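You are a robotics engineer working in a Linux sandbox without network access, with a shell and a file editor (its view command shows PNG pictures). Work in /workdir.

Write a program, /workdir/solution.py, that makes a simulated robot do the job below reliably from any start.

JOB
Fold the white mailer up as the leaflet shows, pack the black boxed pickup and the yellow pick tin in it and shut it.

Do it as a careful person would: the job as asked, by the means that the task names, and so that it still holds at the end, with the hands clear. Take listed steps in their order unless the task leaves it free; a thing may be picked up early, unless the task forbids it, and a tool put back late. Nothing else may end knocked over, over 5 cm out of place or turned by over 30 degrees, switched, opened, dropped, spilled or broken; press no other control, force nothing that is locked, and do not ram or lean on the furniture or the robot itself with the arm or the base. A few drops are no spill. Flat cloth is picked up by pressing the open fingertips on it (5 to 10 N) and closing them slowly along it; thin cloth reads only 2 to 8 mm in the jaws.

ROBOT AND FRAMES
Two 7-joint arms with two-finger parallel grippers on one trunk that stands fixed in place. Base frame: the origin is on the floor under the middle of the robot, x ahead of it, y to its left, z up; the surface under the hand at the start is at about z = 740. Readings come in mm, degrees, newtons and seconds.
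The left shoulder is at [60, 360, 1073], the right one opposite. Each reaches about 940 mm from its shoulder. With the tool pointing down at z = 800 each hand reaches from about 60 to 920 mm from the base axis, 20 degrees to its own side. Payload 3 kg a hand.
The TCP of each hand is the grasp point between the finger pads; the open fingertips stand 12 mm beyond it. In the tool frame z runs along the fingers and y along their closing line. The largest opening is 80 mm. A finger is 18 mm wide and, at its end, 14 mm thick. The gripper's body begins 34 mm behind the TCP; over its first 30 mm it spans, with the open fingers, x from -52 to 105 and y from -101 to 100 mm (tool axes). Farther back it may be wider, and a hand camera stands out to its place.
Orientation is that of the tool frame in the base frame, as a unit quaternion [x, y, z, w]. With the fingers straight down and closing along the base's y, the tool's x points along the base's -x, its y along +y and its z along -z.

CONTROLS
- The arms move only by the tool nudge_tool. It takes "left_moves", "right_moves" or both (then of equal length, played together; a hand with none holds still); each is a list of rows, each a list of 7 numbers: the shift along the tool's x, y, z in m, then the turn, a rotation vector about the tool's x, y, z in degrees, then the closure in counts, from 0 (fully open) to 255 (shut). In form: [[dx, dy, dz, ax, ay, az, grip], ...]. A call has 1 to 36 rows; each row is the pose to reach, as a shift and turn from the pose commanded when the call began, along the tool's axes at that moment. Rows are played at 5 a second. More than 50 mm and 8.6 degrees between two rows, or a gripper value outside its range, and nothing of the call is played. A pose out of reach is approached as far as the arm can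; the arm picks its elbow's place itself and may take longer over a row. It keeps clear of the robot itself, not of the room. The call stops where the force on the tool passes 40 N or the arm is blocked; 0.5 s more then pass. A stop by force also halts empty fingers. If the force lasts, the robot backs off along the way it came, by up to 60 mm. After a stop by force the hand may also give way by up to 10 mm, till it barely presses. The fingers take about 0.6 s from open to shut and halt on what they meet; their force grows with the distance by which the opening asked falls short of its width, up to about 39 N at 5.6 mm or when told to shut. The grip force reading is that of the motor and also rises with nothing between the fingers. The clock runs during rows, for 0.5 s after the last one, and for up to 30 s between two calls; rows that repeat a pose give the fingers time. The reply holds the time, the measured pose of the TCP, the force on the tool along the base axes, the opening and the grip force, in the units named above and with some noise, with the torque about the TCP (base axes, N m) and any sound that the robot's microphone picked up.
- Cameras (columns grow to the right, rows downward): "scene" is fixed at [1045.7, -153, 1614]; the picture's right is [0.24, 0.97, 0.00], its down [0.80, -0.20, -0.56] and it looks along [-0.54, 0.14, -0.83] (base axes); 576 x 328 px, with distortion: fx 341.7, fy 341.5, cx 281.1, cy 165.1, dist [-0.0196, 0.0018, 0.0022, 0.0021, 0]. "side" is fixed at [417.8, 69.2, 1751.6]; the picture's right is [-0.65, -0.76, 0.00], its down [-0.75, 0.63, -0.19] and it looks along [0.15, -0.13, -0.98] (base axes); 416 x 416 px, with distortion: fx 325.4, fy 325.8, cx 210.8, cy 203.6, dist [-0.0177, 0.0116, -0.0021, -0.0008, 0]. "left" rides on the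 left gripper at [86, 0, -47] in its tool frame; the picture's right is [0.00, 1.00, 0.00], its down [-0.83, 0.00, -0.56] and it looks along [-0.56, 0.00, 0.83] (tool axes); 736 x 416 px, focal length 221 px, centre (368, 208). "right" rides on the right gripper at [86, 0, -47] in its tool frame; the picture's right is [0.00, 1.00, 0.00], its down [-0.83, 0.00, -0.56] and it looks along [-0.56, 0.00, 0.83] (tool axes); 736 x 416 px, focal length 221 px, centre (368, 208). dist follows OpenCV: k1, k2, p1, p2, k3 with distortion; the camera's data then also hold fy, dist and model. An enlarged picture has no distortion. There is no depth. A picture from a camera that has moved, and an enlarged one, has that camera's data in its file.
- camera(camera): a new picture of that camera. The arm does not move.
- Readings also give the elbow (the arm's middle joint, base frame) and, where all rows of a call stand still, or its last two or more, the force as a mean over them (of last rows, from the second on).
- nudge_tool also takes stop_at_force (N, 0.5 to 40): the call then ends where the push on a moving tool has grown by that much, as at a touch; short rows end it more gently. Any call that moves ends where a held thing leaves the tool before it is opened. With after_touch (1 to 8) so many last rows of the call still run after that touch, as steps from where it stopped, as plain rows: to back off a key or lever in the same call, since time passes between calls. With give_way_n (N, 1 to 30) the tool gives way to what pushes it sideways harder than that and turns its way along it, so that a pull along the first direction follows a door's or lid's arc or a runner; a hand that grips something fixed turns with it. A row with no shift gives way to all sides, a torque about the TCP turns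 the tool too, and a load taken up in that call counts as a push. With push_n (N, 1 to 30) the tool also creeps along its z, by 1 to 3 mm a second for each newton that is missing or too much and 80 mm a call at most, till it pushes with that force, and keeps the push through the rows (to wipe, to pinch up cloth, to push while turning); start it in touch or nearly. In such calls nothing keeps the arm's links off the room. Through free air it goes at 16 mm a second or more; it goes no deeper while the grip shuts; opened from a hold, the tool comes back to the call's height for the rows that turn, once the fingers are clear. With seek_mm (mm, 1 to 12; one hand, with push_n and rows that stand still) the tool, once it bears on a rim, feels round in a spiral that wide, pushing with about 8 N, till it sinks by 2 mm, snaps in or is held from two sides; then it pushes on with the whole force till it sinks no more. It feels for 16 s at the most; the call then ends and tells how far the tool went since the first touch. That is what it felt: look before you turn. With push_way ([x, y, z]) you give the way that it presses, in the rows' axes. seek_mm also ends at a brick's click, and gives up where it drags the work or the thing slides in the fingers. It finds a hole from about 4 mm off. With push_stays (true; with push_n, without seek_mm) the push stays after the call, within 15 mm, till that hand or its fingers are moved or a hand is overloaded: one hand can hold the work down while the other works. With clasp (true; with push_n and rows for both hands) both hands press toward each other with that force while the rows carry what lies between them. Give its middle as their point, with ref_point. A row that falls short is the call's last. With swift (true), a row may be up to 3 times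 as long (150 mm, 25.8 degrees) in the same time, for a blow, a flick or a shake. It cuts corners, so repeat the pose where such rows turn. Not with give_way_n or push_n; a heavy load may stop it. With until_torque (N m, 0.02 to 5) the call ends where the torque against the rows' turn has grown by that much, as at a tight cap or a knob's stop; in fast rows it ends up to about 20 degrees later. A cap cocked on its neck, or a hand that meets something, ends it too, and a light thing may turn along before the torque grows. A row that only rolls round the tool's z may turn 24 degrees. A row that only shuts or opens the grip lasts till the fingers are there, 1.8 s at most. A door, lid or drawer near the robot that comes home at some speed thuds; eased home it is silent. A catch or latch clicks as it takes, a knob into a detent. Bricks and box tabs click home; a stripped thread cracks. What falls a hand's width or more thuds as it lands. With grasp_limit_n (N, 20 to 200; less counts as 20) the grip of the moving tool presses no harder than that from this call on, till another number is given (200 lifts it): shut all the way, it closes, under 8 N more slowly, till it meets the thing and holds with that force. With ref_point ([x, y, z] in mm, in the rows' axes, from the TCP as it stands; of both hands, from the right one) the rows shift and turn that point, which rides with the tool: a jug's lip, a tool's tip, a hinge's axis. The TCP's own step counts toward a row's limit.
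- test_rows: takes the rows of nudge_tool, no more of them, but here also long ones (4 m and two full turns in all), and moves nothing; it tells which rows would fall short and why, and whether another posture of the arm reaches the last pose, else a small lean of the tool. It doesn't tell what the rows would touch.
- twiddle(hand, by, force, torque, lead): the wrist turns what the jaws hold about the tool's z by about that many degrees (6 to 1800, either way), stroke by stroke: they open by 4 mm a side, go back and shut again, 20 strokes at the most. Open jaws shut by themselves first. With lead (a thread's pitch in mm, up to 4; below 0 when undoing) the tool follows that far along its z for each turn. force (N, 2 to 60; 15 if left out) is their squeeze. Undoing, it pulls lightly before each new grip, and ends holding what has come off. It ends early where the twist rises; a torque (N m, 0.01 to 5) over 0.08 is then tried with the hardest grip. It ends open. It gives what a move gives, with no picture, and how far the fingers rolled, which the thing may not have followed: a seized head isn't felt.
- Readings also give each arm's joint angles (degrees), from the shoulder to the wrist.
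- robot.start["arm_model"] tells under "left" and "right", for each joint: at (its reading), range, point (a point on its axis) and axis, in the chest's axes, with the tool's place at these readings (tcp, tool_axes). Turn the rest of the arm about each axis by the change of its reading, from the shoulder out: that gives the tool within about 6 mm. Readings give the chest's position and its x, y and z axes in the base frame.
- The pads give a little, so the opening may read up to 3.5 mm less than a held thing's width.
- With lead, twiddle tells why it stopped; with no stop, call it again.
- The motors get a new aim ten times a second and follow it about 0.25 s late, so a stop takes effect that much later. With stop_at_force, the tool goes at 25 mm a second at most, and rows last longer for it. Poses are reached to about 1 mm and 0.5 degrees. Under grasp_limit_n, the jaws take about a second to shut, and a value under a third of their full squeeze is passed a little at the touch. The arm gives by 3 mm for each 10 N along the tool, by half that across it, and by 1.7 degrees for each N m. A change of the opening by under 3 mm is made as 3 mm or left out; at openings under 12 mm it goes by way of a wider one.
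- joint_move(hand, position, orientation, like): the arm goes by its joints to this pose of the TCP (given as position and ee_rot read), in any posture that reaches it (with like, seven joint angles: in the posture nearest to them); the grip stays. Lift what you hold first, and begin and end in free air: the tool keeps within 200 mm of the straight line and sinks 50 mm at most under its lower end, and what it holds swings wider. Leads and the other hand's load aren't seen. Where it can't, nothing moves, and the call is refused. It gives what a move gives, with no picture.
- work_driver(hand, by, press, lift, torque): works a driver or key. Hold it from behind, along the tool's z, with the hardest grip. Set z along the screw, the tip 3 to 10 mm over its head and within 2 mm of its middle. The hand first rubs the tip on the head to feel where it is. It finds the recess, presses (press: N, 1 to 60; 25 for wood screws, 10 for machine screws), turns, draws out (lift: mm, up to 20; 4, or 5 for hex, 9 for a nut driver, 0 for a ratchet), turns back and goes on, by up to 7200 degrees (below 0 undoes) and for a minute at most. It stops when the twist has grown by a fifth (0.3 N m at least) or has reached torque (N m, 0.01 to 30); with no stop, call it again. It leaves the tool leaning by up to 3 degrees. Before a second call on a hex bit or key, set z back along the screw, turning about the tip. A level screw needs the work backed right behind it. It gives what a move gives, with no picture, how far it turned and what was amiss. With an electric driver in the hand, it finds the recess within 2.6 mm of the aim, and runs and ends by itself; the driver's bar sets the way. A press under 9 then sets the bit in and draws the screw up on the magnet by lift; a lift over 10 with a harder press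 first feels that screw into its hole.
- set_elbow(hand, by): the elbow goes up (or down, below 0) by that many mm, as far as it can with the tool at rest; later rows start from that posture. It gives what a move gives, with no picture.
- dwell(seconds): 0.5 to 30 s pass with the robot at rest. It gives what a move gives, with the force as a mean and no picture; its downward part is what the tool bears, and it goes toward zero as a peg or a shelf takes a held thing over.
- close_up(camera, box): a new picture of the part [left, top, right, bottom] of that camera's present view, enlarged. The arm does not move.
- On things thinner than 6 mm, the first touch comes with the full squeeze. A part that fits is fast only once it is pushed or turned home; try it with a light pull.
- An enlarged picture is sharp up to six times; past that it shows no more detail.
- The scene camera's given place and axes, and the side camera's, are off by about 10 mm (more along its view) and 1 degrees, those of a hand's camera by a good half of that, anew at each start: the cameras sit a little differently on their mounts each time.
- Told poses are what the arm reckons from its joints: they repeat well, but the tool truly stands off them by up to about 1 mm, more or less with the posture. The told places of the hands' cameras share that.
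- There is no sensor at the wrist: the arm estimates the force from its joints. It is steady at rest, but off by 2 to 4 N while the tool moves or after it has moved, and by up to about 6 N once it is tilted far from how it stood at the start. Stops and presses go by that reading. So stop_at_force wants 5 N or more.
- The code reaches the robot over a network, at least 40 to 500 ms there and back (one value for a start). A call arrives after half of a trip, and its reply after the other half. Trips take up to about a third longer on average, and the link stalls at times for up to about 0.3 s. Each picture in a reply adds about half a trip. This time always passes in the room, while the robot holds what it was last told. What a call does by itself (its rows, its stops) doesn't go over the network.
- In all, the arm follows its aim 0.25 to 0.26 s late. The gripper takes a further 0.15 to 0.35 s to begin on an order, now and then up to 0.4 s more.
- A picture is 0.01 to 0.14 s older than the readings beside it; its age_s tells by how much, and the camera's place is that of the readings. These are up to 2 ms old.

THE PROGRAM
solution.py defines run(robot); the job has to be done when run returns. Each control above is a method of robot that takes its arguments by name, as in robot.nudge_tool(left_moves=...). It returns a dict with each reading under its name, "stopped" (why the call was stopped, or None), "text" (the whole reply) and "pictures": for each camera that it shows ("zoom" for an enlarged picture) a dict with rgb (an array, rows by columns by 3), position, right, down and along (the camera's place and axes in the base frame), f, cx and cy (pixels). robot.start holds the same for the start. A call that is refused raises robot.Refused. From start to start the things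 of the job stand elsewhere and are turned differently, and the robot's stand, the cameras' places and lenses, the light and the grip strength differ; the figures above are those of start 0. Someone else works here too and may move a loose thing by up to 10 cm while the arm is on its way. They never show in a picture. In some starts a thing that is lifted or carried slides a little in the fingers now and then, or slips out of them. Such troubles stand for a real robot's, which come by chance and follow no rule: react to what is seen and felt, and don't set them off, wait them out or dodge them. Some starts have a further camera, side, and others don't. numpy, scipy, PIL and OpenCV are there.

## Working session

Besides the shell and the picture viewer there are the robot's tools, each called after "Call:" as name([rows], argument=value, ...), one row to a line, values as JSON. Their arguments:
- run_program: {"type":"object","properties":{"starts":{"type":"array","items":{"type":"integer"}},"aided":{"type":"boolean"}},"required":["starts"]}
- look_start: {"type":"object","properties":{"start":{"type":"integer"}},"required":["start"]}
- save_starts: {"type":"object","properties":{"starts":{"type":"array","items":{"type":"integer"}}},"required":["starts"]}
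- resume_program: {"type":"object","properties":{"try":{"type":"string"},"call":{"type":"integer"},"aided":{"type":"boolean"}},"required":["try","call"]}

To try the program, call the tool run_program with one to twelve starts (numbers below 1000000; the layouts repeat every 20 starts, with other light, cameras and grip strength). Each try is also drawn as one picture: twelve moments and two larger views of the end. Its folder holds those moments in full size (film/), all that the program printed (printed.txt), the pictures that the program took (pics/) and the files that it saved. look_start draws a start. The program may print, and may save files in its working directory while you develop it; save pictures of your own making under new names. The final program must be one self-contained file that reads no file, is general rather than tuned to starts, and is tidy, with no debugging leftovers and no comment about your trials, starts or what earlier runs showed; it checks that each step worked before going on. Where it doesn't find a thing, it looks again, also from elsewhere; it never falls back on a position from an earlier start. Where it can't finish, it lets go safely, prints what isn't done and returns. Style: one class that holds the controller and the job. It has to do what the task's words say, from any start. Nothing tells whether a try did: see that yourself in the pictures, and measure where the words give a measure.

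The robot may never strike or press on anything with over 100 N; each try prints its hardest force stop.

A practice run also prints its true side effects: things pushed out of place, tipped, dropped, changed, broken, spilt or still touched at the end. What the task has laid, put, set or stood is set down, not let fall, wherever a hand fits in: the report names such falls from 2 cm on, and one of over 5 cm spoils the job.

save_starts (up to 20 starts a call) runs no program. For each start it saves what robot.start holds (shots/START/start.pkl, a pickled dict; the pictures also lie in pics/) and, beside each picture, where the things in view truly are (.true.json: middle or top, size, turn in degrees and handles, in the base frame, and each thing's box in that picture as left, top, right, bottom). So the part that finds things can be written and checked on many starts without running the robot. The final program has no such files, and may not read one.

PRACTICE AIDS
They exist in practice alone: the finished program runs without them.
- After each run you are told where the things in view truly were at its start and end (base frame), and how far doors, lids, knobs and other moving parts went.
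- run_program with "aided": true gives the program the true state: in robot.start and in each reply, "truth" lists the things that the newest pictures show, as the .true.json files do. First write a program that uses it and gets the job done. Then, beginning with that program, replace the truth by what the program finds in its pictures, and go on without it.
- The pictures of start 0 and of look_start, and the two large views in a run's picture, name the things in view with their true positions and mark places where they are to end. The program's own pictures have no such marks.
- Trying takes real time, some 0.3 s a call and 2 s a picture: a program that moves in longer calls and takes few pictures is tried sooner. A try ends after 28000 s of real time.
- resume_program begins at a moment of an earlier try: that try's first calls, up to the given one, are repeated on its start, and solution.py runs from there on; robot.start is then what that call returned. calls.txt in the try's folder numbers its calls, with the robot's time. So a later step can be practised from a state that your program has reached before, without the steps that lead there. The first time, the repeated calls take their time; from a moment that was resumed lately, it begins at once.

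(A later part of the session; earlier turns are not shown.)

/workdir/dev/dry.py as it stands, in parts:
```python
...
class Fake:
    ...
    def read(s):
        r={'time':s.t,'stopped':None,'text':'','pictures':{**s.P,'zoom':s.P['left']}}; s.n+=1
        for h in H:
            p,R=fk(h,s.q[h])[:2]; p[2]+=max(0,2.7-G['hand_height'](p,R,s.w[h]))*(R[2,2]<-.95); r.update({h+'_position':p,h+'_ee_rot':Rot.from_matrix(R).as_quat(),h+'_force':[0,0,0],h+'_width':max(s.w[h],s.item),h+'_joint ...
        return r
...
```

```bash
cd /workdir && export PYTHONPATH=dev:$PYTHONPATH && sh dev/mk.sh see dev/stress.py && python3 -c "import ast;ast.parse(open('solution.py').read())"; cat src/e_job.py
```

```text
    # ------------------------------------------------------------ holding and sliding the card

    def hold_flat(self, hand, point, x_axis, opening, force, partner):
        """Pin flat card to the table with both fingertips."""
        pose = partial(self.at, rotation=downward(x_axis), opening=opening)
        self.enter([(hand, [pose(point + (CARD + 10) * UP)])], partner=partner)
        self.touch(hand, pose(point + (CARD - 3) * UP), 6)
        self.bear_down(hand, force)

    def hold_flap(self, hand, partner):
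        """Pin the flat side flap on the hand's own side."""
        self.hold_flat(hand, vec(188 * SIDE[hand], 0), vec(SIDE[hand], 0), 68, 14.5, [partner])

    def pinch_front_wall(self, hand, offset, partner):
        """Pinch the standing front wall upright, `offset` from its middle."""
        side, lean_out = SIDE[hand], -54 - 40 * cos(self.angles["front wall"])

        def pose(v, w, opening):
            return self.at(vec(offset * side, v, w), downward(vec(side, 0)), opening)

        self.enter([(hand, [pose(lean_out, 75, 36), pose(lean_out, 36, 36)])], partner=partner)
        self.pinching.add(hand)
        self.go(hand, [pose(lean_out, 36, 36)] + [pose(-55, 36, 36)] * 2, step=10)
        self.go(hand, [pose(-55, 36, 0)] * 6)
        if self.reading[hand + "_width"] > 6:
            raise RuntimeError("the fingers caught more than the front wall")
        self.angles["front wall"] = 89

    def hold_front_wall(self, hand, offset, partner):
        self.pinch_front_wall(hand, offset, [partner])
        self.bear_down(hand, 10)

    def slide_way(self, goal, bend=1):
        """(origin, axes) of the blank on its way to lie square at goal, short of the leaflet."""
        card, way = card_points(self.angles, np.zeros(3), np.eye(3)), []
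        for share in np.linspace(0, 1, 7):
            axes = turn(UP, self.yaw + (-90 - self.yaw) * share)
            origin = self.origin + (goal - self.origin) * [share, share ** bend, 0]
            if share:
                origin[0] = min(origin[0], self.far - 6 - (card @ axes[0]).max())
            way.append((origin, axes))
        return way

    def card_gaps(self, way, points):
        """How near the mailer comes to some points, seen from above, at each place of a way."""
        card = card_points(self.angles, np.zeros(3), np.eye(3))[::2, :2]
        return [np.linalg.norm(((points - origin) @ axes)[:, None, :2] - card, axis=2).min(initial=99)
                for origin, axes in way]

    def plan_slide(self, x):
        """The goal at this x, and the bend of the way there, that keep clear of the items and the tuck flap in reach."""
        items = self.item_points()
        farthest = vec(281 * (self.angles["back wall"] < 45), 30 if self.angles["front wall"] > 10 else -20)

        def merit(plan):
            goal, bend = plan
            gaps = self.card_gaps(self.slide_way(goal, bend)[1:], items)
            beyond_reach = max(0, np.linalg.norm((goal + farthest - SHOULDER["right"])[:2]) - 778)
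            return (min(min(gaps) + 30, gaps[-1], 60) - abs(bend - 1) - 4 * beyond_reach
                    - 0.1 * abs(goal[1] + 20) - 0.02 * abs(goal[1] - self.origin[1]))

        return max(((vec(x, y, TABLE), bend) for y in range(-280, 121, 10) for bend in (1, 0.5, 2)), key=merit)

    def trailing_paths(self, hand, spot, way):
        """The paths of a hand that slides the blank by a spot.  The fingertips trail, as upright ones would jam."""
        spot = vec(*spot, CARD)
        heading = unit(np.subtract(*(origin + axes @ spot for origin, axes in way[::-6])) @ way[3][1] + 1e-6)
        x_axes = [vec(0, -1), vec(SIDE[hand], 0), vec(0, 1)] if self.angles["back wall"] < 20 else [vec(0, -1)]
        paths = [[(origin + axes @ (spot + 8 * UP * (i == 0) - r @ leading_corner(r, -UP)), axes @ r, 0)
                  for i, (origin, axes) in enumerate(way)]
                 for r in (lean(heading, 15) @ downward(x_axis) for x_axis in x_axes)]
        return [path for path in paths if min(self.leaflet_gap(*pose[:2]) for pose in path) > 0]

    def slide(self, way):
        """Slide the blank by the first pair of spots that is easy to reach, or else with the left hand alone."""
        @lru_cache(maxsize=None)
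        def ease(hand, spot):
            return max((self.ease(hand, path) for path in self.trailing_paths(hand, spot, way)), default=-np.inf)

        def merit(pair):
            return min(map(ease, HANDS, pair))

        pairs, paths = slide_spots(self.angles["back wall"] < 20), {}
        spots = next((pair for pair in pairs if merit(pair) > 0), None) or max(pairs, key=merit)
        for hand, spot in zip(HANDS, spots if merit(spots) > -90 else [(0, -30)]):
            ways = [(hand, path) for path in self.trailing_paths(hand, spot, way)]
            path = paths[hand] = ways[self.enter(ways)][1]
            self.touch(hand, (path[0][0] - 11 * UP, *path[0][1:]), 6)
        for index in range(len(way)):
            self.move({hand: [(vec(*path[index][0][:2], self.pose(hand)[0][2] - 2.6), *path[index][1:])]
                       for hand, path in paths.items()}, step=2.8 if index else 1.2, turn_step=3)
        self.origin, self.yaw = way[-1][0], -90
        self.move({hand: [(p + 14 * UP, r, 0)] * 3 for hand, (p, r, _) in self.sent.items()}, step=5)

    def drag(self, way):
        """Slide the mailer by its standing front wall."""
        hand = max(HANDS, key=lambda h: SIDE[h] * self.origin[1])
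        self.pinch_front_wall(hand, 20, [])
        position, rotation, _ = self.sent[hand]
        held, attitude = (position - self.origin) @ self.axes, self.axes.T @ rotation
        self.go(hand, [(origin + axes @ held, axes @ attitude, 0) for origin, axes in way], step=6, turn_step=3)
        self.origin, self.yaw = way[-1][0], -90

    def shift(self, way):
        (self.drag if self.angles["front wall"] > 60 else self.slide)(way)

    def bring_to(self, x, tolerance):
        """Lay the mailer square at this x; items that it would run into are set aside first."""
        def work():
            way = self.slide_way(goal, bend)
            for name in list(self.items):
                if min(self.card_gaps(way[1:], self.item_points([name]))) < 8:
                    self.set_aside(name, way)
            self.shift(way)

        self.berth = None
        goal, bend = self.plan_slide(x)
        self.achieve("the mailer is not in a place to work on it", work, self.look,
                     lambda slack: (abs(self.origin[0] - x) < tolerance * (1 + 2 * slack)
                                    and abs(self.origin[1] - goal[1]) < 12 + 15 * slack
                                    and abs(self.yaw + 90) < 4 + 4 * slack), tries=8)
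        self.berth = self.origin

    # ------------------------------------------------------------ folding

    def curl(self, name, behind, angle, press):
        """Raise the edge of a flat end flap, so that a finger can get behind it later.

        One finger presses just behind the crease, the other closes on the flap's
        edge, and the hand tips over by `angle`.
        """
        _, crease, out, outline = PANELS[name]
        length = (np.array(outline) @ out[:2]).max() - crease
        snug = length * cos(self.angles[name]) + behind - 13
        wide, tight = snug + 16, snug - 4.3
        dip = -np.degrees(2.3 / snug)
        level = dip + 1.7 * press * snug / 2000

        def tipped(way, point, tip, width, opening=None):
            return self.at(point + FINGER * sin(max(0, -tip)) * UP,
                           lean(-out, tip) @ downward(way * cross(UP, out)), opening or width,
                           TIP - vec(0, way * (width / 2 + FINGER)))

        heel = (crease - behind - 10.5) * out + vec(0, -5 * abs(out[0]), CARD)
        options = [(hand, way) for way in (1, -1) for hand in HANDS if way != out[0]]
        hand, way = options[self.enter([(h, [tipped(w, heel + 8 * UP, 0, wide), tipped(w, heel, angle, wide)])
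                                        for h, w in options])]
        pose, go = partial(tipped, way), partial(self.go, hand)
        go([pose(heel + 8 * UP, 0, wide)] * 2)
        unloaded = self.lift_force(hand)
        self.touch(hand, pose(heel - 2 * UP, 0, wide), 5)
        heel[2] = self.where(hand, TIP - vec(0, way * (wide / 2 + FINGER)))[2]
        go([pose(heel - UP, 0.8 * dip, wide)] * 2 + [pose(heel - UP, 0.8 * dip, wide, snug)] * 5, step=2)
        heel += 8 * out
        go([pose(heel - 5 * UP, level, snug)] * 3, step=1.5)
        depth = 5 * np.clip(press / max(self.lift_force(hand) - unloaded, 1), 0.8, 2.2) * UP
        go([pose(heel - depth, level, snug)] * 2 + [pose(heel - depth, level, snug, tight)] * 5, step=1.5)
        heel += 2.1 * out
        go([pose(heel - depth, 2, tight)], turn_step=1.3)
        go([pose(heel - depth, angle, tight)] * 2, turn_step=2.5)
        self.wait(5)
        self.angles[name], ease = 14 + 0.4 * self.angles[name], 0.45 * angle
        go([pose(heel - 3 * UP, ease, tight)], step=2.5, turn_step=3)
        go([pose(heel + 3 * UP, ease, tight)] + [pose(heel + 3 * UP, ease, tight, tight + 10)] * 4
           + [pose(heel + 22 * UP, ease, tight, tight + 10)], step=4, turn_step=3)
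        self.park(hand)

    def curl_end(self, name, behind, first, again):
        """Curl a flap until it stays up; first and again are (angle, press) for flat and for bent card."""
        self.achieve(f"the {name} does not rise from the table",
                     lambda: self.curl(name, behind, *(first if self.angles[name] < 8 else again)),
                     partial(self.look, name), lambda slack: self.angles[name] > 16.5 - 4.5 * slack, tries=9)

    def tuck_edge(self, hinge, angle, load):
        """The tuck flap's edge and slope when a push on that edge has swung a hinge to this angle.

        The creases in between give as springs under the push and under the card's weight.
        """
        chain = ["front wall", "back wall", "lid", "tuck flap"]
        stiffness, lengths = np.array([11.8, 11.8, 10.8, 10]), np.array([108, 59, 104, 53])
        weights, yields_at = np.array([0.2, 0.066, 0.1, 0.032]), 14.4
        rest, k = np.array([0] + [self.angles[name] for name in chain[1:]], float), chain.index(hinge)
        bends, strain = rest.copy(), angle - rest[k]
        bends[k] = angle
        for _ in range(12):
            slopes = np.cumsum(bends)
            joints = np.r_[0, np.cumsum(lengths * np.exp(1j * np.radians(slopes)))]
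            middles = (joints[1:] + joints[:-1]).real / 2
            sag = np.array([weights[i:] @ (middles[i:] - joints[i].real) for i in range(4)]) * np.clip(strain, 0, 1)
            levers = (np.conj(joints[-1] - joints[:-1]) * np.exp(1j * np.radians(max(165, slopes[-1] + 75)))).imag
            moments = levers / levers[k] * (stiffness[k] * min(strain, yields_at) * load + sag[k]) - sag
            bends[k + 1:] = (bends + rest + np.clip(moments / stiffness, -9, 14))[k + 1:] / 2
        return vec(0, joints[-1].real - 54, joints[-1].imag + CARD / 2), slopes[-1]

    def swing_pose(self, hinge, u, angle, load=1, out=0):
        """Shut fingers behind the tuck flap's edge, which swings the blank about the front or back crease."""
        back = hinge == "back wall"
        rotation = downward(vec(0, -1))
        overlap = self.tuck_edge(hinge, self.angles[hinge] * back, 1)[0][2] - 1.8
        edge, slope = self.tuck_edge(hinge, angle, load)
        overlap = interp(slope, [70, 100], [min(overlap, 25), 22])
        push = interp(edge[2], [25, 80, 130], [2.5, 0.5, -0.5] if back else [2.5, 2, 2])
        out *= max(1, self.angles["tuck flap"] / 20)  # a flap that looks steep may lie flatter and reach farther
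        point = edge + vec(u, out - push) - overlap * (UP if slope < 90 else vec(0, cos(slope), sin(slope)))
        return self.at(point, rotation, 0, leading_corner(rotation, vec(0, -1)))

    def swing(self, hand, pose, start, end, **options):
        """Follow a swing, slowly while the card leaves the table."""
        angles = [start]
        while angles[-1] != end:
            step = interp(angles[-1], [0, 15, 25], [0.35, 0.8, 2.5])
            angles.append(np.clip(end, angles[-1] - step, angles[-1] + step))
        self.go(hand, [pose(angle, **options) for angle in angles[1:] + [end] * 2])

    def crease_front_wall(self):
        """Start the front wall's fold: pin the wall and swing the rest of the blank up."""
        pose = partial(self.swing_pose, "front wall", 20)
        way = [pose(0, out=8)] + [pose(angle) for angle in (15, 30, 45)]
        self.hold_flat("left", vec(-22, -69), vec(0, -1), 78, 13, [way])
        self.enter([("right", way)])
        self.go("right", [pose(0)] * 3, step=2)
        self.swing("right", pose, 0, 48)
        self.wait(6)
        self.swing("right", pose, 48, 16, load=0, out=4)
        self.go("right", [pose(14, load=0, out=20)], step=8)
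        self.angles["front wall"] = 20
        self.park("right", vec(0, 0, 70))

    def fold_back_wall(self):
        """Swing the back wall over by the tuck flap, then press it far past upright by the lid's root."""
        pose, start = partial(self.swing_pose, "back wall", -30), self.angles["back wall"]
        rotation, set_in = downward(vec(0, -1)), self.angles["lid"]

        def on_lid(wall, distance, lid):
            frame, shift = panel_frames({"back wall": wall, "lid": lid + set_in})["lid"]
            return self.at(frame @ vec(-30, 113 + distance) + shift, rotation, 0, leading_corner(rotation, vec(0, -1)))

        way = [pose(start, out=8)] + [pose(angle) for angle in np.linspace(start, 140, 5)[1:]]
        self.hold_flap("left", way)
        self.enter([("right", way)])
        self.go("right", [pose(start)] * 3, step=2)
        self.swing("right", pose, start, 138)
        self.go("right", [on_lid(135, 104, 13), on_lid(133, 70, 11), on_lid(135, 13, 5)], step=8)
        self.go("right", [on_lid(142, 13, 6.8)] * 2 + [on_lid(146.5, 13, 7.9)] * 2, step=2)
        self.wait(12)
        self.go("right", [on_lid(135, 13, 5), on_lid(133, 70, 11), on_lid(130, 104, 13)], step=8)
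        self.swing("right", pose, 130, 75, load=0, out=3)
        self.angles.update({"back wall": 86, "lid": max(set_in, 4), "left back ear": -10, "right back ear": -10})
        self.park("right", vec(0, 10, 30))

    def front_wall_pose(self, angle, out=0):
        """Shut fingers against the outside of the front wall."""
        overlap = interp(angle, [12, 30, 70, 110, 165], [11, 12, 9, 11, 12])
        tilt = interp(angle, [12, 25, 45, 90, 130], [0, 12, 15, 5, 18])
        frame, shift = panel_frames({"front wall": angle})["front wall"]
        along, rotation = -frame[:, 1], lean(vec(0, -1), tilt) @ downward(vec(1, 0))
        rise, share = -rotation[:, 2], interp(angle, [15, 60], [0, 1])
        point = frame @ vec(-62, -112.5) + shift - overlap * (rise if angle < 90 - tilt else along)
        point += (out - 2) * unit((1 - share) * along - share * frame[:, 2])
< truncated lines 260-398 >
...lf.where(hand)[0]), 81, 89)
            press(middle, 16, 0, 4)
            press(middle + shift, 16, 0, 2)
            for force in (12, 17, 21, 25, 29):
                if self.clicks < 2:
                    press(middle + shift, 16, force, 3)
            press(middle + shift, 16, 0, 2)
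            if self.clicks >= 2:
                break
        press(middle, 22, 0, 4)
        press(middle, 22, 22, 3)
        for _ in range(2):
            if self.lift_force(hand) < 23:
                self.go(hand, [(self.sent[hand][0] - (26 - self.lift_force(hand)) / 3.3 * UP, *self.sent[hand][1:])] * 3,
                        step=1.2, tolerant=True)
        self.go(hand, [self.over_wall(hand, middle, w, 22) for w in (20, 80)], step=10)

    def check_wall(self, hand):
        """Look at a side wall.  It stays upright only with its inner side, which is hard to see, down in the box."""
        self.look(*side_wall(hand)[:1 if self.tabs[hand] >= 2 else 3])
        if self.angles[f"{hand} outer wall"] > 80:
            self.angles.update(dict.fromkeys(side_wall(hand), 90))

    def wing_pose(self, hand, angle, out=0):
        """Shut fingers, reaching in from the side, against the outside of a lid wing."""
        side, name = SIDE[hand], f"{hand} lid wing"
        rotation = lean(vec(side, 0), 70) @ downward(vec(side, 0))
        lid = self.angles["lid"] + interp(angle, [0, 15, 60, 120], [0, 7, 4, -5])
        frame, shift = panel_frames({"back wall": 89, "lid": lid, name: angle})[name]
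        out += np.abs(frame[:, 2] @ rotation) @ vec(HALF_FINGER, FINGER)
        spot = vec(side * interp(angle, [60, 140], [115.4, 121.4]), 168)
        return self.at(frame @ spot + shift - out * frame[:, 2], rotation, 0)

    def fold_wing(self, hand):
        name, pose, away = f"{hand} lid wing", partial(self.wing_pose, hand), vec(40 * SIDE[hand], 0)
        start = self.angles[name] if self.angles[name] > 15 else 0
        way = [pose(start, 10)] + [pose(angle) for angle in np.linspace(start, 142, 4)[1:]]
        self.hold_front_wall(OTHER[hand], 30, way)
        self.enter([(hand, way)], away)
        self.go(hand, [pose(angle) for angle in [*span(start, 142, 5), 142]], step=5)
        self.wait(8)
        self.go(hand, [pose(angle, 2) for angle in span(142, 70, 11)])
        self.angles[name] = 85
        self.park(hand, away)

    # ------------------------------------------------------------ packing and shutting

    def grasp_ways(self, name):
        """For each way to grip an item that keeps clear of the mailer: the poses over it, on it, and with it lifted."""
        (position, yaw), (_, width, height) = self.items[name], ITEM_SIZE[name]
        card, ways = card_points(self.angles, self.origin, self.axes), []
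        card = card[card[:, 2] > TABLE + 8]
        for heading in ([yaw - 90, yaw + 90] if name == PICKUP else [-90, -135, -45, -180, 0, 135, 45, 90]):
            axes = turn(UP, heading)
            ways.append([(position + axes @ (GRIP[name] + w * UP - GRIP_ATTITUDE @ TIP), axes @ GRIP_ATTITUDE, opening)
                         for w, opening in ((65, width + 26), (height - 9, width + 26), (45, 0))])
        return [way for way in ways if min(box_distance(hand_boxes(o), (card - p) @ r) for p, r, o in way) > 8]

    def draw_back(self, name):
        """Move the mailer sideways, away from an item."""
        offset, self.berth = self.origin[1] - self.items[name][0][1], None
        self.shift(self.slide_way(self.origin + vec(0, np.copysign(max(220 - abs(offset), 40), offset))))

    def holds(self, hand, name):
        return any(-5 < self.reading[hand + "_width"] - size < 4 for size in ITEM_SIZE[name][1:])

    def hand_for(self, name):
        if name not in self.items:
            raise RuntimeError(f"the {name} is not to be seen")
        return "left" if self.items[name][0][1] > self.origin[1] else "right"

    def pick_up(self, hand, name, onward):
        """Lift an item by its upper half, in a posture that suits the poses onward(pose when lifted)."""
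        ways = self.grasp_ways(name)
        if not ways:
            self.draw_back(name)
            raise RuntimeError(f"the {name} lay too close to the mailer")
        hover = ways[self.enter([(hand, way + onward(way[-1])) for way in ways])][0]
        self.items.pop(name)
        self.locate_items([self.view(hand)], [name])
        ways = [way for way in (self.grasp_ways(name) if name in self.items else [])
                if len(fractions(hover, way[0], 25, 20)) == 1]
        if not ways:
            raise RuntimeError(f"the {name} has moved")
        hover, grasp, lifted = ways[0]
        self.go(hand, [hover, grasp, grasp], step=10)
        self.go(hand, [(*grasp[:2], 0)] * 8, grasp_limit_n=20)
        self.items.pop(name)
        self.carrying.add(hand)
        self.carry(hand, name, [self.sent[hand]], [lifted])

    def carry(self, hand, name, *legs):
        for poses in legs:
            self.go(hand, poses, step=25)
            if not self.holds(hand, name):
                raise RuntimeError(f"the {name} is not held well")

    def set_aside(self, name, way=()):
        """Put an item down beside the front or the back of the mailer, clear of a way that the mailer is to go."""
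        hand, way = self.hand_for(name), way or [(self.origin, self.axes)]
        position = self.items[name][0]

        def merit(place):
            return (min(*self.card_gaps(way, place[None]), 70) + 10 * min(place[0] - self.near, self.far - place[0], 55)
                    - 2 * cramp(hand, place) + min(np.linalg.norm(place - position), 60))

        def moved(pose):
            return [(pose[0] + goal - position, *pose[1:])]

        goal = max((way[-1][0] + vec(x, -y * SIDE[hand]) for y in (250, 300, 350) for x in (105, -105)), key=merit)
        self.pick_up(hand, name, moved)
        self.carry(hand, name, moved(self.sent[hand]))
        self.free_hands()
        self.find_items()

    def pack(self, name, place):
        """Lower an item into the box, and let it go with the fingertips at a place."""
        hand = self.hand_for(name)
        if cramp(hand, self.items[name][0]) > 45:
            self.set_aside(name)
            hand = self.hand_for(name)
        points = [vec(265 * SIDE[hand], -20, 90), vec(place[0], -22, 90), vec(*place[:2], 85), place]
        beside, front, above, inside = onward = [self.at(point + GRIP[name], GRIP_ATTITUDE, 0) for point in points]
        self.pick_up(hand, name, lambda lifted: onward)
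        self.carry(hand, name, [beside])
        self.go(hand, [front, above], step=25)
        if self.holds(hand, name):
            self.go(hand, [inside], step=4, stop_at_force=9)
        if self.where(hand)[2] > 32:
            self.go(hand, [above, front, beside], step=25)
            raise RuntimeError(f"the {name} does not go into the box")
        self.delivered.add(name)
        self.release(hand)
        self.go(hand, [(*pose[:2], self.sent[hand][2]) for pose in (above, front)], step=15)
        self.park(hand)

    def check_packing(self, name):
        """An item is packed if two signs agree: it was let go in the box, it shows inside, it is gone from the table."""
        self.look()
        signs = (name in self.delivered) + self.lies_inside(name)
        if signs == 1:
            self.find_items()
            signs += name not in self.items
        if signs == 2:
            self.packed.add(name)
        self.delivered.discard(name)
        self.find_items()

    def shut_pose(self, way, point, tilt, opening, finger):
        """The front (finger 1) or the rear (-1) fingertip on a point, with the hand leaning toward the robot."""
        rotation = downward(vec(way, 0))
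        contact = TIP + vec(0, -finger * rotation[1, 1] * opening / 2)
        return self.at(point, lean(vec(0, -1), tilt) @ rotation, opening, contact)

    def lid_spots(self, lid, tuck, distance):
        """The points on the outside of the lid and of the tuck flap at a distance from their crease."""
        frames = panel_frames({"back wall": 90, "lid": lid, "tuck flap": tuck})
        return [frames[name][0] @ vec(0, v) + frames[name][1]
                for name, v in (("lid", 217 - distance), ("tuck flap", 217 + distance))]

    def shut(self):
        """Fold the tuck flap, hold it to the lid in a wedge, and swing the wedge in behind the front wall."""
        lid, tuck = self.angles["lid"] + self.angles["back wall"] - 90, self.angles["tuck flap"]
        pinched = min(lid + 16, 56)

        def fold(way, stage, up=0):
            edge = self.lid_spots(lid + interp(stage, [0, 0.25], [0, 6]), tuck + stage * (104 - lid - tuck), 53)[1]
            return self.shut_pose(way, edge + vec(0, 7, up - interp(stage, [0.8, 1], [0, 2.5])), 0, 70, 1)

        def wedge(lid_angle, tuck_angle):
            rear, front = self.lid_spots(lid_angle, tuck_angle, 30)
            _, dv, dw = rear - front
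            return rear, front, np.degrees(np.arctan2(dw, dv)), np.hypot(dv, dw)

        def close(way, stage, up=0):
            lid_angle = interp(stage, [0, 1, 2, 3, 4, 5, 6], [lid, pinched - 10, pinched - 6, pinched, 66, 69, 90])
            tuck_angle = interp(stage, [0, 1, 2, 3], [max(tuck, 55), 90, 110, 134])
            rear, front, tilt, opening = wedge(lid_angle, tuck_angle)
            if stage < 3:
                _, _, tilt, opening = wedge(pinched, 134)
                return self.shut_pose(way, front + (up + 14 * max(0, cos(lid_angle + tuck_angle - 12))) * UP,
                                      interp(stage, [0, 3], [-12, tilt]),
                                      interp(stage, [0, 1, 2, 3], [60, 52, 37, opening]), 1)
            stages = [4, 4.5, 5, 6]
            return self.shut_pose(way, rear + up * UP, interp(stage, stages, [tilt, 24, 12, 4]),
                                  interp(stage, stages, [opening, 36, 52, 58]), -1)

        unfolded, options = tuck < 50, [(hand, way) for way in (1, -1) for hand in HANDS]
        ways = [(h, ([fold(w, 0, 8), fold(w, 1)] if unfolded else [close(w, 0, 15)]) + [close(w, s) for s in (3, 4, 6)])
                for h, w in options]
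        hand, way = options[self.enter(ways, vec(0, 0, 10))]
        if unfolded:
            self.go(hand, [fold(way, stage) for stage in [*span(0, 1, 0.043), 1, 1]], step=4)
            self.wait(5)
            self.go(hand, [fold(way, stage, 5) for stage in span(1, 0.3, 0.08)] + [close(way, 0, 15)])
        for start, end, step in ((0, 3, 0.085), (3, 3.8, 0.043), (3.8, 4, 0.043), (4, 5, 0.085), (5, 6, 0.085)):
            self.go(hand, [close(way, stage) for stage in [*span(start, end, step), end]], step=4)
            if end < 6 and self.lift_force(hand) > 18:
                self.go(hand, [close(way, stage) for stage in span(end, 3, 0.07)] + [close(way, 0, 30)], step=4)
                raise RuntimeError("the lid met something")
        self.go(hand, [close(way, 6, -3)] * 2, step=1.5)
        self.wait(8)
        self.go(hand, [close(way, 6, 10), close(way, 6, 70)], step=4)
        self.angles.update({"lid": 90, "tuck flap": 90})
        self.park(hand, vec(0, 0, 30))

    # ------------------------------------------------------------ the job

    def make_room(self):
        """Square up a mailer that has been pushed off its place, and set aside an item that is in the way."""
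        obstacle, self.obstacle = self.obstacle, None
        if self.berth is not None and (np.linalg.norm(self.origin - self.berth) > 40 or abs(self.yaw + 90) > 12):
            self.bring_to(self.berth[0], 8)
        elif obstacle in self.items:
            self.set_aside(obstacle)

    def achieve(self, failure, work, check, done, tries=5):
        """Repeat a piece of work until the pictures show its result.

        done(slack) judges the result; slack grows from 0 to 1 as the tries run out.
        """
        for attempt in range(tries):
            if done(max(0, attempt - 1) / (tries - 1)):
                return
            checks = [check]
            try:
                self.make_room()
                work()
            except RuntimeError as error:
                print(f"Interrupted: {error}")
                checks.append(self.find_items)
            self.free_hands()
            for look in checks:
                look()
        if not done(1):
            raise RuntimeError(failure)

    def fold(self, name, work, least, *hinges):
        self.achieve(f"the {name} is not folded", work, partial(self.look, name, *hinges),
                     lambda slack: self.angles[name] > least * (1 - 0.1 * slack))

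    def fold_and_pack(self):
        self.survey()
        # The front wall has to lie on the table to be pinned; barely so where the lid would be out of reach.
        supported = min(self.near + interp(self.near, [420, 445], [100, 74]), self.far - 303)
        self.bring_to(min(max(supported, 465), self.far - 323), 5)
        self.curl_end("tuck flap", 12, (26, 21), (28, 17))
        if self.origin[0] < supported - 6:
            self.bring_to(supported, 3)
        self.fold("front wall", self.crease_front_wall, 13)
        handy = min(max(465, self.near + 68), self.far - 175)
        self.bring_to(min(handy, self.origin[0]), 8)
        self.fold("back wall", self.fold_back_wall, 78, "lid", "tuck flap")
        self.find_items()
        self.bring_to(handy, 12)
        self.fold("front wall", self.fold_front_wall, 80)
        self.find_items()
        for hand in HANDS:
            self.curl_end(f"{hand} inner wall", 4.5, (31, 19), (28, 17))
        for hand in ("right", "left"):
            for wall in ("back", "front"):
                self.fold(f"{hand} {wall} ear", partial(self.fold_ear, hand, wall), 75)
        self.find_items()
        for hand in HANDS:
            self.achieve(f"the {hand} side wall is not latched", partial(self.roll_wall, hand),
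                         partial(self.check_wall, hand),
                         lambda slack: self.angles[f"{hand} outer wall"] > 80 and (self.tabs[hand] >= 2 or slack == 1))
        self.find_items()
        for name, place in ((PICKUP, vec(-28, 3, 21.5)), (TIN, vec(26, -3, 24))):
            self.achieve(f"the {name} is not in the box", partial(self.pack, name, place),
                         partial(self.check_packing, name), lambda slack: name in self.packed, tries=6)
        for hand in HANDS:
            self.fold(f"{hand} lid wing", partial(self.fold_wing, hand), 78)
        self.berth = None
        self.achieve("the lid is not shut", self.shut, partial(self.look, "lid", "tuck flap"),
                     lambda slack: self.angles["lid"] > 84)

    def run(self):
        try:
            self.fold_and_pack()
        except Exception as error:
            print(f"Not done: {error}; the mailer is not packed and shut.")
            try:
                self.free_hands()
            except RuntimeError as further:
                print(f"The hands are not clear: {further}.")


def run(robot):
    MailerPacker(robot).run()
```

Call:
run_program(starts=[100,101,102,103,104,105,106,107,108,109,111,118], aided=true)

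```text
start 100: the program ran to its end; ended at 1572 s after 630 calls; force stops 0; side effects: none; picture: runs/108_start100/film.png
truly, at the start (base frame, mm): white mailer middle [512.0, 15.0, 741.0], turned -53.0 degrees; black boxed pickup middle [607.0, 293.0, 749.0], turned 22.0 degrees; white mailer inside top [516.0, 17.0, 743.0], turned -53.0 degrees; yellow pick tin middle [607.0, -341.0, 748.0], turned -54.0 degrees; white mailer left lid wing middle [584.0, 194.0, 741.0], turned to 0.0 degrees (shut 90.0, open 0.0); white mailer tuck flap middle [706.0, 163.0, 741.0], turned to -0.0 degrees (shut 90.0, open 0.0); white mailer lid middle [644.0, 115.0, 741.0], turned to -0.0 degrees (shut 90.0, open 0.0); white mailer left back ear middle [512.0, 151.0, 741.0], turned to 0.0 degrees (shut 90.0, open 0.0); white mailer back wall middle [579.0, 65.0, 741.0], turned to -0.0 degrees (shut 90.0, open 0.0); white mailer right lid wing middle [704.0, 37.0, 741.0], turned to 0.0 degrees (shut 90.0, open 0.0); white mailer right inner wall middle [624.0, -131.0, 741.0], turned to 0.0 degrees (shut 90.0, open 0.0); white mailer right front ear middle [513.0, -122.0, 741.0], turned to -0.0 degrees (shut 90.0, open 0.0); white mailer left outer wall middle [441.0, 108.0, 741.0], turned to -0.0 degrees (shut 90.0, open 0.0); white mailer right wall top middle [604.0, -105.0, 741.0], turned to 0.0 degrees (shut 90.0, open 0.0); white mailer left wall top middle [421.0, 134.0, 741.0], turned to 0.0 degrees (shut 90.0, open 0.0); white mailer left inner wall middle [401.0, 160.0, 741.0], turned to 0.0 degrees (shut 90.0, open 0.0)
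truly, at the end (base frame, mm): white mailer middle [451.0, -31.0, 741.0], turned -85.0 degrees; black boxed pickup middle [454.0, -2.0, 752.0], turned 7.0 degrees; white mailer inside top [455.0, -30.0, 743.0], turned -85.0 degrees; yellow pick tin middle [447.0, -58.0, 751.0], turned -49.0 degrees; white mailer left wall top middle [444.0, 54.0, 801.0], turned to 87.6 degrees (shut 90.0, open 0.0); white mailer right wall top middle [459.0, -116.0, 801.0], turned to 88.0 degrees (shut 90.0, open 0.0); white mailer left lid wing middle [445.0, 46.0, 777.0], turned to 89.0 degrees (shut 90.0, open 0.0); white mailer left outer wall middle [443.0, 57.0, 771.0], turned to 89.5 degrees (shut 90.0, open 0.0); white mailer right lid wing middle [459.0, -108.0, 777.0], turned to 89.0 degrees (shut 90.0, open 0.0); white mailer right outer wall middle [459.0, -119.0, 771.0], turned to 89.5 degrees (shut 90.0, open 0.0); white mailer left inner wall middle [444.0, 50.0, 772.0], turned to 91.7 degrees (shut 90.0, open 0.0); white mailer left front ear middle [413.0, 51.0, 770.0], turned to 89.5 degrees (shut 90.0, open 0.0); white mailer right back ear middle [488.0, -113.0, 769.0], turned to 89.5 degrees (shut 90.0, open 0.0); white mailer right inner wall middle [459.0, -112.0, 772.0], turned to 91.3 degrees (shut 90.0, open 0.0); white mailer left back ear middle [473.0, 57.0, 769.0], turned to 89.5 degrees (shut 90.0, open 0.0); white mailer right front ear middle [428.0, -118.0, 770.0], turned to 89.5 degrees (shut 90.0, open 0.0)
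truly, parts that move: white mailer left lid wing turns from 90 (shut) to 0 (open) degrees: 0 at the start, 0 to 149.5 on the way, 89 at the end; white mailer tuck flap turns from 90 (shut) to 0 (open) degrees: -0 at the start, -0 to 139.4 on the way, 88.3 at the end; white mailer lid turns from 90 (shut) to 0 (open) degrees: -0 at the start, -1.4 to 91.3 on the way, 91.3 at the end; white mailer left back ear turns from 90 (shut) to 0 (open) degrees: 0 at the start, -22.9 to 141.1 on the way, 89.5 at the end; white mailer back wall turns from 90 (shut) to 0 (open) degrees: -0 at the start, -0.3 to 146 on the way, 91.2 at the end; white mailer right lid wing turns from 90 (shut) to 0 (open) degrees: 0 at the start, 0 to 148.2 on the way, 89 at the end; white mailer right inner wall turns from 90 (shut) to 0 (open) degrees: 0 at the start, 0 to 137.8 on the way, 91.3 at the end; white mailer right front ear turns from 90 (shut) to 0 (open) degrees: -0 at the start, -25.6 to 150.9 on the way, 89.5 at the end

start 101: the program ran to its end; ended at 1575 s after 664 calls; force stops 0; side effects: none; picture: runs/108_start101/film.png
truly, at the start (base frame, mm): white mailer middle [405.0, 94.0, 741.0], turned -86.0 degrees; black boxed pickup middle [483.0, 349.0, 749.0], turned -71.0 degrees; white mailer inside top [409.0, 94.0, 743.0], turned -86.0 degrees; yellow pick tin middle [458.0, -303.0, 748.0], turned -120.0 degrees; white mailer left inner wall middle [393.0, 276.0, 741.0], turned to 0.0 degrees (shut 90.0, open 0.0); white mailer left wall top middle [395.0, 244.0, 741.0], turned to 0.0 degrees (shut 90.0, open 0.0); white mailer right back ear middle [494.0, -9.0, 741.0], turned to 0.0 degrees (shut 90.0, open 0.0); white mailer left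 outer wall middle [397.0, 211.0, 741.0], turned to -0.0 degrees (shut 90.0, open 0.0); white mailer right lid wing middle [577.0, 6.0, 741.0], turned to 0.0 degrees (shut 90.0, open 0.0); white mailer left back ear middle [480.0, 207.0, 741.0], turned to 0.0 degrees (shut 90.0, open 0.0); white mailer right inner wall middle [417.0, -89.0, 741.0], turned to 0.0 degrees (shut 90.0, open 0.0); white mailer right wall top middle [415.0, -57.0, 741.0], turned to 0.0 degrees (shut 90.0, open 0.0); white mailer right outer wall middle [413.0, -24.0, 741.0], turned to -0.0 degrees (shut 90.0, open 0.0); white mailer left lid wing middle [564.0, 203.0, 741.0], turned to 0.0 degrees (shut 90.0, open 0.0); white mailer left front ear middle [316.0, 196.0, 741.0], turned to -0.0 degrees (shut 90.0, open 0.0); white mailer lid middle [570.0, 105.0, 741.0], turned to -0.0 degrees (shut 90.0, open 0.0)
truly, at the end (base frame, mm): white mailer middle [441.0, -92.0, 741.0], turned -89.0 degrees; black boxed pickup middle [445.0, -65.0, 752.0], turned 1.0 degrees; white mailer inside top [445.0, -92.0, 743.0], turned -89.0 degrees; yellow pick tin middle [437.0, -120.0, 751.0], turned -119.0 degrees; white mailer left wall top middle [439.0, -7.0, 801.0], turned to 87.8 degrees (shut 90.0, open 0.0); white mailer right wall top middle [442.0, -178.0, 801.0], turned to 87.8 degrees (shut 90.0, open 0.0); white mailer left lid wing middle [440.0, -15.0, 777.0], turned to 89.0 degrees (shut 90.0, open 0.0); white mailer left outer wall middle [439.0, -4.0, 771.0], turned to 89.5 degrees (shut 90.0, open 0.0); white mailer left front ear middle [408.0, -8.0, 770.0], turned to 89.5 degrees (shut 90.0, open 0.0); white mailer left inner wall middle [439.0, -11.0, 772.0], turned to 91.5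 degrees (shut 90.0, open 0.0); white mailer right lid wing middle [443.0, -170.0, 777.0], turned to 89.0 degrees (shut 90.0, open 0.0); white mailer right outer wall middle [442.0, -181.0, 771.0], turned to 89.5 degrees (shut 90.0, open 0.0); white mailer right back ear middle [472.0, -177.0, 769.0], turned to 89.5 degrees (shut 90.0, open 0.0); white mailer left back ear middle [469.0, -7.0, 769.0], turned to 89.5 degrees (shut 90.0, open 0.0); white mailer right inner wall middle [442.0, -174.0, 772.0], turned to 91.5 degrees (shut 90.0, open 0.0); white mailer right front ear middle [412.0, -178.0, 770.0], turned to 89.5 degrees (shut 90.0, open 0.0)
truly, parts that move: white mailer left inner wall turns from 90 (shut) to 0 (open) degrees: 0 at the start, 0 to 138.5 on the way, 91.5 at the end; white mailer left wall top turns from 90 (shut) to 0 (open) degrees: 0 at the start, -5.4 to 89.2 on the way, 87.8 at the end; white mailer right back ear turns from 90 (shut) to 0 (open) degrees: 0 at the start, -21.7 to 141.5 on the way, 89.5 at the end; white mailer left outer wall turns from 90 (shut) to 0 (open) degrees: -0 at the start, -1.9 to 90.6 on the way, 89.5 at the end; white mailer right lid wing turns from 90 (shut) to 0 (open) degrees: 0 at the start, 0 to 146.8 on the way, 89 at the end; white mailer left back ear turns from 90 (shut) to 0 (open) degrees: 0 at the start, -21.7 to 143.5 on the way, 89.5 at the end; white mailer right inner wall turns from 90 (shut) to 0 (open) degrees: 0 at the start, 0 to 136.2 on the way, 91.5 at the end; white mailer right wall top turns from 90 (shut) to 0 (open) degrees: 0 at the start, -5.4 to 89.1 on the way, 87.8 at the end

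start 102: the program ran to its end; ended at 1731 s after 713 calls; force stops 0; side effects: none; picture: runs/108_start102/film.png
truly, at the start (base frame, mm): white mailer middle [485.0, -51.0, 741.0], turned -118.0 degrees; black boxed pickup middle [504.0, 280.0, 749.0], turned 91.0 degrees; white mailer inside top [488.0, -53.0, 743.0], turned -118.0 degrees; yellow pick tin middle [509.0, -360.0, 748.0], turned -89.0 degrees; white mailer left inner wall middle [571.0, 110.0, 741.0], turned to 0.0 degrees (shut 90.0, open 0.0); white mailer left wall top middle [556.0, 82.0, 741.0], turned to 0.0 degrees (shut 90.0, open 0.0); white mailer right inner wall middle [398.0, -213.0, 741.0], turned to 0.0 degrees (shut 90.0, open 0.0); white mailer left outer wall middle [540.0, 53.0, 741.0], turned to -0.0 degrees (shut 90.0, open 0.0); white mailer right wall top middle [413.0, -185.0, 741.0], turned to 0.0 degrees (shut 90.0, open 0.0); white mailer right back ear middle [506.0, -186.0, 741.0], turned to 0.0 degrees (shut 90.0, open 0.0); white mailer left front ear middle [463.0, 83.0, 741.0], turned to -0.0 degrees (shut 90.0, open 0.0); white mailer left back ear middle [608.0, 6.0, 741.0], turned to 0.0 degrees (shut 90.0, open 0.0); white mailer right outer wall middle [429.0, -156.0, 741.0], turned to -0.0 degrees (shut 90.0, open 0.0); white mailer right lid wing middle [584.0, -217.0, 741.0], turned to 0.0 degrees (shut 90.0, open 0.0); white mailer right front ear middle [361.0, -109.0, 741.0], turned to -0.0 degrees (shut 90.0, open 0.0); white mailer left lid wing middle [677.0, -43.0, 741.0], turned to 0.0 degrees (shut 90.0, open 0.0)
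truly, at the end (base frame, mm): white mailer middle [441.0, 63.0, 741.0], turned -89.0 degrees; black boxed pickup middle [445.0, 91.0, 752.0], turned 180.0 degrees; white mailer inside top [445.0, 63.0, 743.0], turned -89.0 degrees; yellow pick tin middle [438.0, 33.0, 751.0], turned -133.0 degrees; white mailer left wall top middle [440.0, 148.0, 801.0], turned to 87.3 degrees (shut 90.0, open 0.0); white mailer right wall top middle [442.0, -23.0, 800.0], turned to 93.6 degrees (shut 90.0, open 0.0); white mailer left lid wing middle [441.0, 140.0, 777.0], turned to 89.0 degrees (shut 90.0, open 0.0); white mailer left outer wall middle [440.0, 151.0, 771.0], turned to 89.5 degrees (shut 90.0, open 0.0); white mailer left inner wall middle [440.0, 144.0, 772.0], turned to 92.0 degrees (shut 90.0, open 0.0); white mailer left front ear middle [409.0, 147.0, 770.0], turned to 89.5 degrees (shut 90.0, open 0.0); white mailer right lid wing middle [443.0, -15.0, 777.0], turned to 89.0 degrees (shut 90.0, open 0.0); white mailer right back ear middle [472.0, -22.0, 769.0], turned to 89.5 degrees (shut 90.0, open 0.0); white mailer right outer wall middle [442.0, -26.0, 771.0], turned to 89.5 degrees (shut 90.0, open 0.0); white mailer left back ear middle [470.0, 148.0, 769.0], turned to 89.5 degrees (shut 90.0, open 0.0); white mailer right inner wall middle [442.0, -19.0, 771.0], turned to 85.7 degrees (shut 90.0, open 0.0); white mailer right front ear middle [411.0, -23.0, 770.0], turned to 89.5 degrees (shut 90.0, open 0.0)
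truly, parts that move: white mailer left inner wall turns from 90 (shut) to 0 (open) degrees: 0 at the start, 0 to 137.5 on the way, 92 at the end; white mailer left wall top turns from 90 (shut) to 0 (open) degrees: 0 at the start, -5.6 to 88.7 on the way, 87.3 at the end; white mailer right inner wall turns from 90 (shut) to 0 (open) degrees: 0 at the start, 0 to 137.3 on the way, 85.7 at the end; white mailer left outer wall turns from 90 (shut) to 0 (open) degrees: -0 at the start, -2.1 to 90.6 on the way, 89.5 at the end; white mailer right wall top turns from 90 (shut) to 0 (open) degrees: 0 at the start, -5.6 to 93.6 on the way, 93.6 at the end; white mailer right back ear turns from 90 (shut) to 0 (open) degrees: 0 at the start, -22 to 142.3 on the way, 89.5 at the end; white mailer left front ear turns from 90 (shut) to 0 (open) degrees: -0 at the start, -24.2 to 146.9 on the way, 89.5 at the end; white mailer left back ear turns from 90 (shut) to 0 (open) degrees: 0 at the start, -22 to 142.8 on the way, 89.5 at the end

start 103: the program ran to its end; ended at 1580 s after 680 calls; force stops 0; side effects: none; picture: runs/108_start103/film.png
truly, at the start (base frame, mm): white mailer middle [376.0, -20.0, 741.0], turned -103.0 degrees; black boxed pickup middle [437.0, 247.0, 749.0], turned -49.0 degrees; white mailer inside top [380.0, -21.0, 743.0], turned -103.0 degrees; yellow pick tin middle [442.0, -388.0, 748.0], turned -87.0 degrees; white mailer left inner wall middle [418.0, 158.0, 741.0], turned to 0.0 degrees (shut 90.0, open 0.0); white mailer left wall top middle [411.0, 127.0, 741.0], turned to 0.0 degrees (shut 90.0, open 0.0); white mailer left outer wall middle [403.0, 95.0, 741.0], turned to -0.0 degrees (shut 90.0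, open 0.0); white mailer left back ear middle [481.0, 67.0, 741.0], turned to 0.0 degrees (shut 90.0, open 0.0); white mailer left lid wing middle [560.0, 38.0, 741.0], turned to 0.0 degrees (shut 90.0, open 0.0); mailer leaflet middle [770.0, -68.0, 873.0], turned -79.0 degrees; white mailer right lid wing middle [515.0, -154.0, 741.0], turned to 0.0 degrees (shut 90.0, open 0.0); white mailer left front ear middle [321.0, 104.0, 741.0], turned to -0.0 degrees (shut 90.0, open 0.0); white mailer tuck flap middle [613.0, -76.0, 741.0], turned to -0.0 degrees (shut 90.0, open 0.0); white mailer back wall middle [457.0, -39.0, 741.0], turned to -0.0 degrees (shut 90.0, open 0.0); white mailer right back ear middle [431.0, -145.0, 741.0], turned to 0.0 degrees (shut 90.0, open 0.0); white mailer lid middle [537.0, -58.0, 741.0], turned to -0.0 degrees (shut 90.0, open 0.0)
truly, at the end (base frame, mm): white mailer middle [450.0, -164.0, 741.0], turned -90.0 degrees; black boxed pickup middle [457.0, -135.0, 752.0], turned 0.0 degrees; white mailer inside top [454.0, -164.0, 743.0], turned -90.0 degrees; yellow pick tin middle [449.0, -192.0, 751.0], turned -86.0 degrees; white mailer left wall top middle [451.0, -79.0, 801.0], turned to 87.6 degrees (shut 90.0, open 0.0); white mailer right wall top middle [450.0, -249.0, 801.0], turned to 87.9 degrees (shut 90.0, open 0.0); white mailer left lid wing middle [451.0, -87.0, 777.0], turned to 89.0 degrees (shut 90.0, open 0.0); white mailer left outer wall middle [451.0, -76.0, 771.0], turned to 89.5 degrees (shut 90.0, open 0.0); white mailer right lid wing middle [451.0, -242.0, 777.0], turned to 89.0 degrees (shut 90.0, open 0.0); white mailer left front ear middle [420.0, -79.0, 770.0], turned to 89.5 degrees (shut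 90.0, open 0.0); white mailer right outer wall middle [450.0, -253.0, 771.0], turned to 89.5 degrees (shut 90.0, open 0.0); white mailer right back ear middle [480.0, -249.0, 769.0], turned to 89.5 degrees (shut 90.0, open 0.0); white mailer left inner wall middle [451.0, -83.0, 772.0], turned to 91.7 degrees (shut 90.0, open 0.0); white mailer right inner wall middle [450.0, -246.0, 772.0], turned to 91.4 degrees (shut 90.0, open 0.0); white mailer left back ear middle [480.0, -79.0, 769.0], turned to 89.5 degrees (shut 90.0, open 0.0); white mailer right front ear middle [419.0, -249.0, 770.0], turned to 89.5 degrees (shut 90.0, open 0.0)
truly, parts that move: white mailer left inner wall turns from 90 (shut) to 0 (open) degrees: 0 at the start, 0 to 137 on the way, 91.7 at the end; white mailer left wall top turns from 90 (shut) to 0 (open) degrees: 0 at the start, -5.5 to 89 on the way, 87.6 at the end; white mailer left outer wall turns from 90 (shut) to 0 (open) degrees: -0 at the start, -2 to 90.6 on the way, 89.5 at the end; white mailer left back ear turns from 90 (shut) to 0 (open) degrees: 0 at the start, -22.8 to 142.9 on the way, 89.5 at the end; white mailer left lid wing turns from 90 (shut) to 0 (open) degrees: 0 at the start, 0 to 145.7 on the way, 89 at the end; white mailer right lid wing turns from 90 (shut) to 0 (open) degrees: 0 at the start, 0 to 148.2 on the way, 89 at the end; white mailer left front ear turns from 90 (shut) to 0 (open) degrees: -0 at the start, -27.8 to 149.7 on the way, 89.5 at the end; white mailer tuck flap turns from 90 (shut) to 0 (open) degrees: -0 at the start, -0 to 138.6 on the way, 88.4 at the end

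start 104: the program ran to its end; ended at 1004 s after 379 calls; force stops 1, the hardest at 41 N; side effects: mailer is still touched; picture: runs/108_start104/film.png
truly, at the start (base frame, mm): white mailer middle [379.0, 7.0, 741.0], turned -36.0 degrees; black boxed pickup middle [352.0, 351.0, 749.0], turned 10.0 degrees; white mailer inside top [381.0, 10.0, 743.0], turned -36.0 degrees; yellow pick tin middle [411.0, -299.0, 748.0], turned -122.0 degrees; white mailer right inner wall middle [527.0, -101.0, 741.0], turned to 0.0 degrees (shut 90.0, open 0.0); white mailer right wall top middle [501.0, -82.0, 741.0], turned to 0.0 degrees (shut 90.0, open 0.0); white mailer tuck flap middle [522.0, 204.0, 741.0], turned to -0.0 degrees (shut 90.0, open 0.0); white mailer right outer wall middle [474.0, -63.0, 741.0], turned to -0.0 degrees (shut 90.0, open 0.0); white mailer right front ear middle [418.0, -124.0, 741.0], turned to -0.0 degrees (shut 90.0, open 0.0); mailer leaflet middle [739.0, -20.0, 873.0], turned -97.0 degrees; white mailer left lid wing middle [397.0, 199.0, 741.0], turned to 0.0 degrees (shut 90.0, open 0.0); white mailer lid middle [476.0, 141.0, 741.0], turned to -0.0 degrees (shut 90.0, open 0.0); white mailer right back ear middle [515.0, 9.0, 741.0], turned to 0.0 degrees (shut 90.0, open 0.0); white mailer left back ear middle [339.0, 137.0, 741.0], turned to 0.0 degrees (shut 90.0, open 0.0); white mailer right lid wing middle [556.0, 83.0, 741.0], turned to 0.0 degrees (shut 90.0, open 0.0); white mailer back wall middle [428.0, 74.0, 741.0], turned to -0.0 degrees (shut 90.0, open 0.0)
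truly, at the end (base frame, mm): white mailer middle [205.0, 71.0, 741.0], turned -148.0 degrees; black boxed pickup middle [352.0, 351.0, 749.0], turned 10.0 degrees; white mailer inside top [207.0, 67.0, 743.0], turned -148.0 degrees; yellow pick tin middle [411.0, -299.0, 748.0], turned -122.0 degrees; white mailer tuck flap middle [245.0, 5.0, 929.0], turned to 17.9 degrees (shut 90.0, open 0.0); white mailer lid middle [243.0, 9.0, 851.0], turned to 0.2 degrees (shut 90.0, open 0.0); white mailer right lid wing middle [158.0, -41.0, 852.0], turned to 6.3 degrees (shut 90.0, open 0.0); white mailer left lid wing middle [327.0, 61.0, 852.0], turned to 0.0 degrees (shut 90.0, open 0.0); white mailer left front ear middle [254.0, 196.0, 751.0], turned to -0.3 degrees (shut 90.0, open 0.0); white mailer left inner wall middle [360.0, 168.0, 742.0], turned to 0.0 degrees (shut 90.0, open 0.0); white mailer back wall middle [236.0, 21.0, 771.0], turned to 80.5 degrees (shut 90.0, open 0.0); white mailer right back ear middle [146.0, -40.0, 768.0], turned to -10.9 degrees (shut 90.0, open 0.0); white mailer left wall top middle [333.0, 150.0, 742.0], turned to -0.0 degrees (shut 90.0, open 0.0); white mailer left outer wall middle [305.0, 133.0, 742.0], turned to 0.0 degrees (shut 90.0, open 0.0); white mailer left back ear middle [330.0, 74.0, 768.0], turned to -11.0 degrees (shut 90.0, open 0.0); white mailer front wall middle [162.0, 140.0, 751.0], turned to 19.3 degrees (shut 90.0, open 0.0)
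truly, parts that move: white mailer right inner wall turns from 90 (shut) to 0 (open) degrees: 0 at the start, 0 to 0 on the way, -0 at the end; white mailer right wall top turns from 90 (shut) to 0 (open) degrees: 0 at the start, 0 to 0.1 on the way, 0.1 at the end; white mailer tuck flap turns from 90 (shut) to 0 (open) degrees: -0 at the start, -0 to 39.2 on the way, 17.9 at the end; white mailer right outer wall turns from 90 (shut) to 0 (open) degrees: -0 at the start, -0 to 2.5 on the way, 0.6 at the end; white mailer right front ear turns from 90 (shut) to 0 (open) degrees: -0 at the start, -0 to -0 on the way, -0 at the end; white mailer left lid wing turns from 90 (shut) to 0 (open) degrees: 0 at the start, 0 to 0.1 on the way, 0 at the end; white mailer lid turns from 90 (shut) to 0 (open) degrees: -0 at the start, -1.7 to 14 on the way, 0.2 at the end; white mailer right back ear turns from 90 (shut) to 0 (open) degrees: 0 at the start, -24.3 to 0 on the way, -10.9 at the end

start 105: the program ran to its end; ended at 1540 s after 578 calls; force stops 2, the hardest at 47 N; side effects: none; picture: runs/108_start105/film.png
truly, at the start (base frame, mm): white mailer middle [566.0, 23.0, 741.0], turned -38.0 degrees; black boxed pickup middle [580.0, 334.0, 749.0], turned 82.0 degrees; white mailer inside top [568.0, 26.0, 743.0], turned -38.0 degrees; yellow pick tin middle [566.0, -330.0, 748.0], turned -74.0 degrees; white mailer left back ear middle [530.0, 155.0, 741.0], turned to 0.0 degrees (shut 90.0, open 0.0); white mailer left lid wing middle [590.0, 214.0, 741.0], turned to 0.0 degrees (shut 90.0, open 0.0); white mailer left inner wall middle [421.0, 136.0, 741.0], turned to 0.0 degrees (shut 90.0, open 0.0); white mailer left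 wall top middle [447.0, 116.0, 741.0], turned to 0.0 degrees (shut 90.0, open 0.0); white mailer left outer wall middle [472.0, 96.0, 741.0], turned to -0.0 degrees (shut 90.0, open 0.0); white mailer right front ear middle [601.0, -109.0, 741.0], turned to -0.0 degrees (shut 90.0, open 0.0); white mailer back wall middle [617.0, 89.0, 741.0], turned to -0.0 degrees (shut 90.0, open 0.0); white mailer lid middle [667.0, 154.0, 741.0], turned to -0.0 degrees (shut 90.0, open 0.0); white mailer right inner wall middle [710.0, -90.0, 741.0], turned to 0.0 degrees (shut 90.0, open 0.0); white mailer tuck flap middle [715.0, 215.0, 741.0], turned to -0.0 degrees (shut 90.0, open 0.0); white mailer right wall top middle [685.0, -70.0, 741.0], turned to 0.0 degrees (shut 90.0, open 0.0); white mailer left front ear middle [429.0, 25.0, 741.0], turned to -0.0 degrees (shut 90.0, open 0.0)
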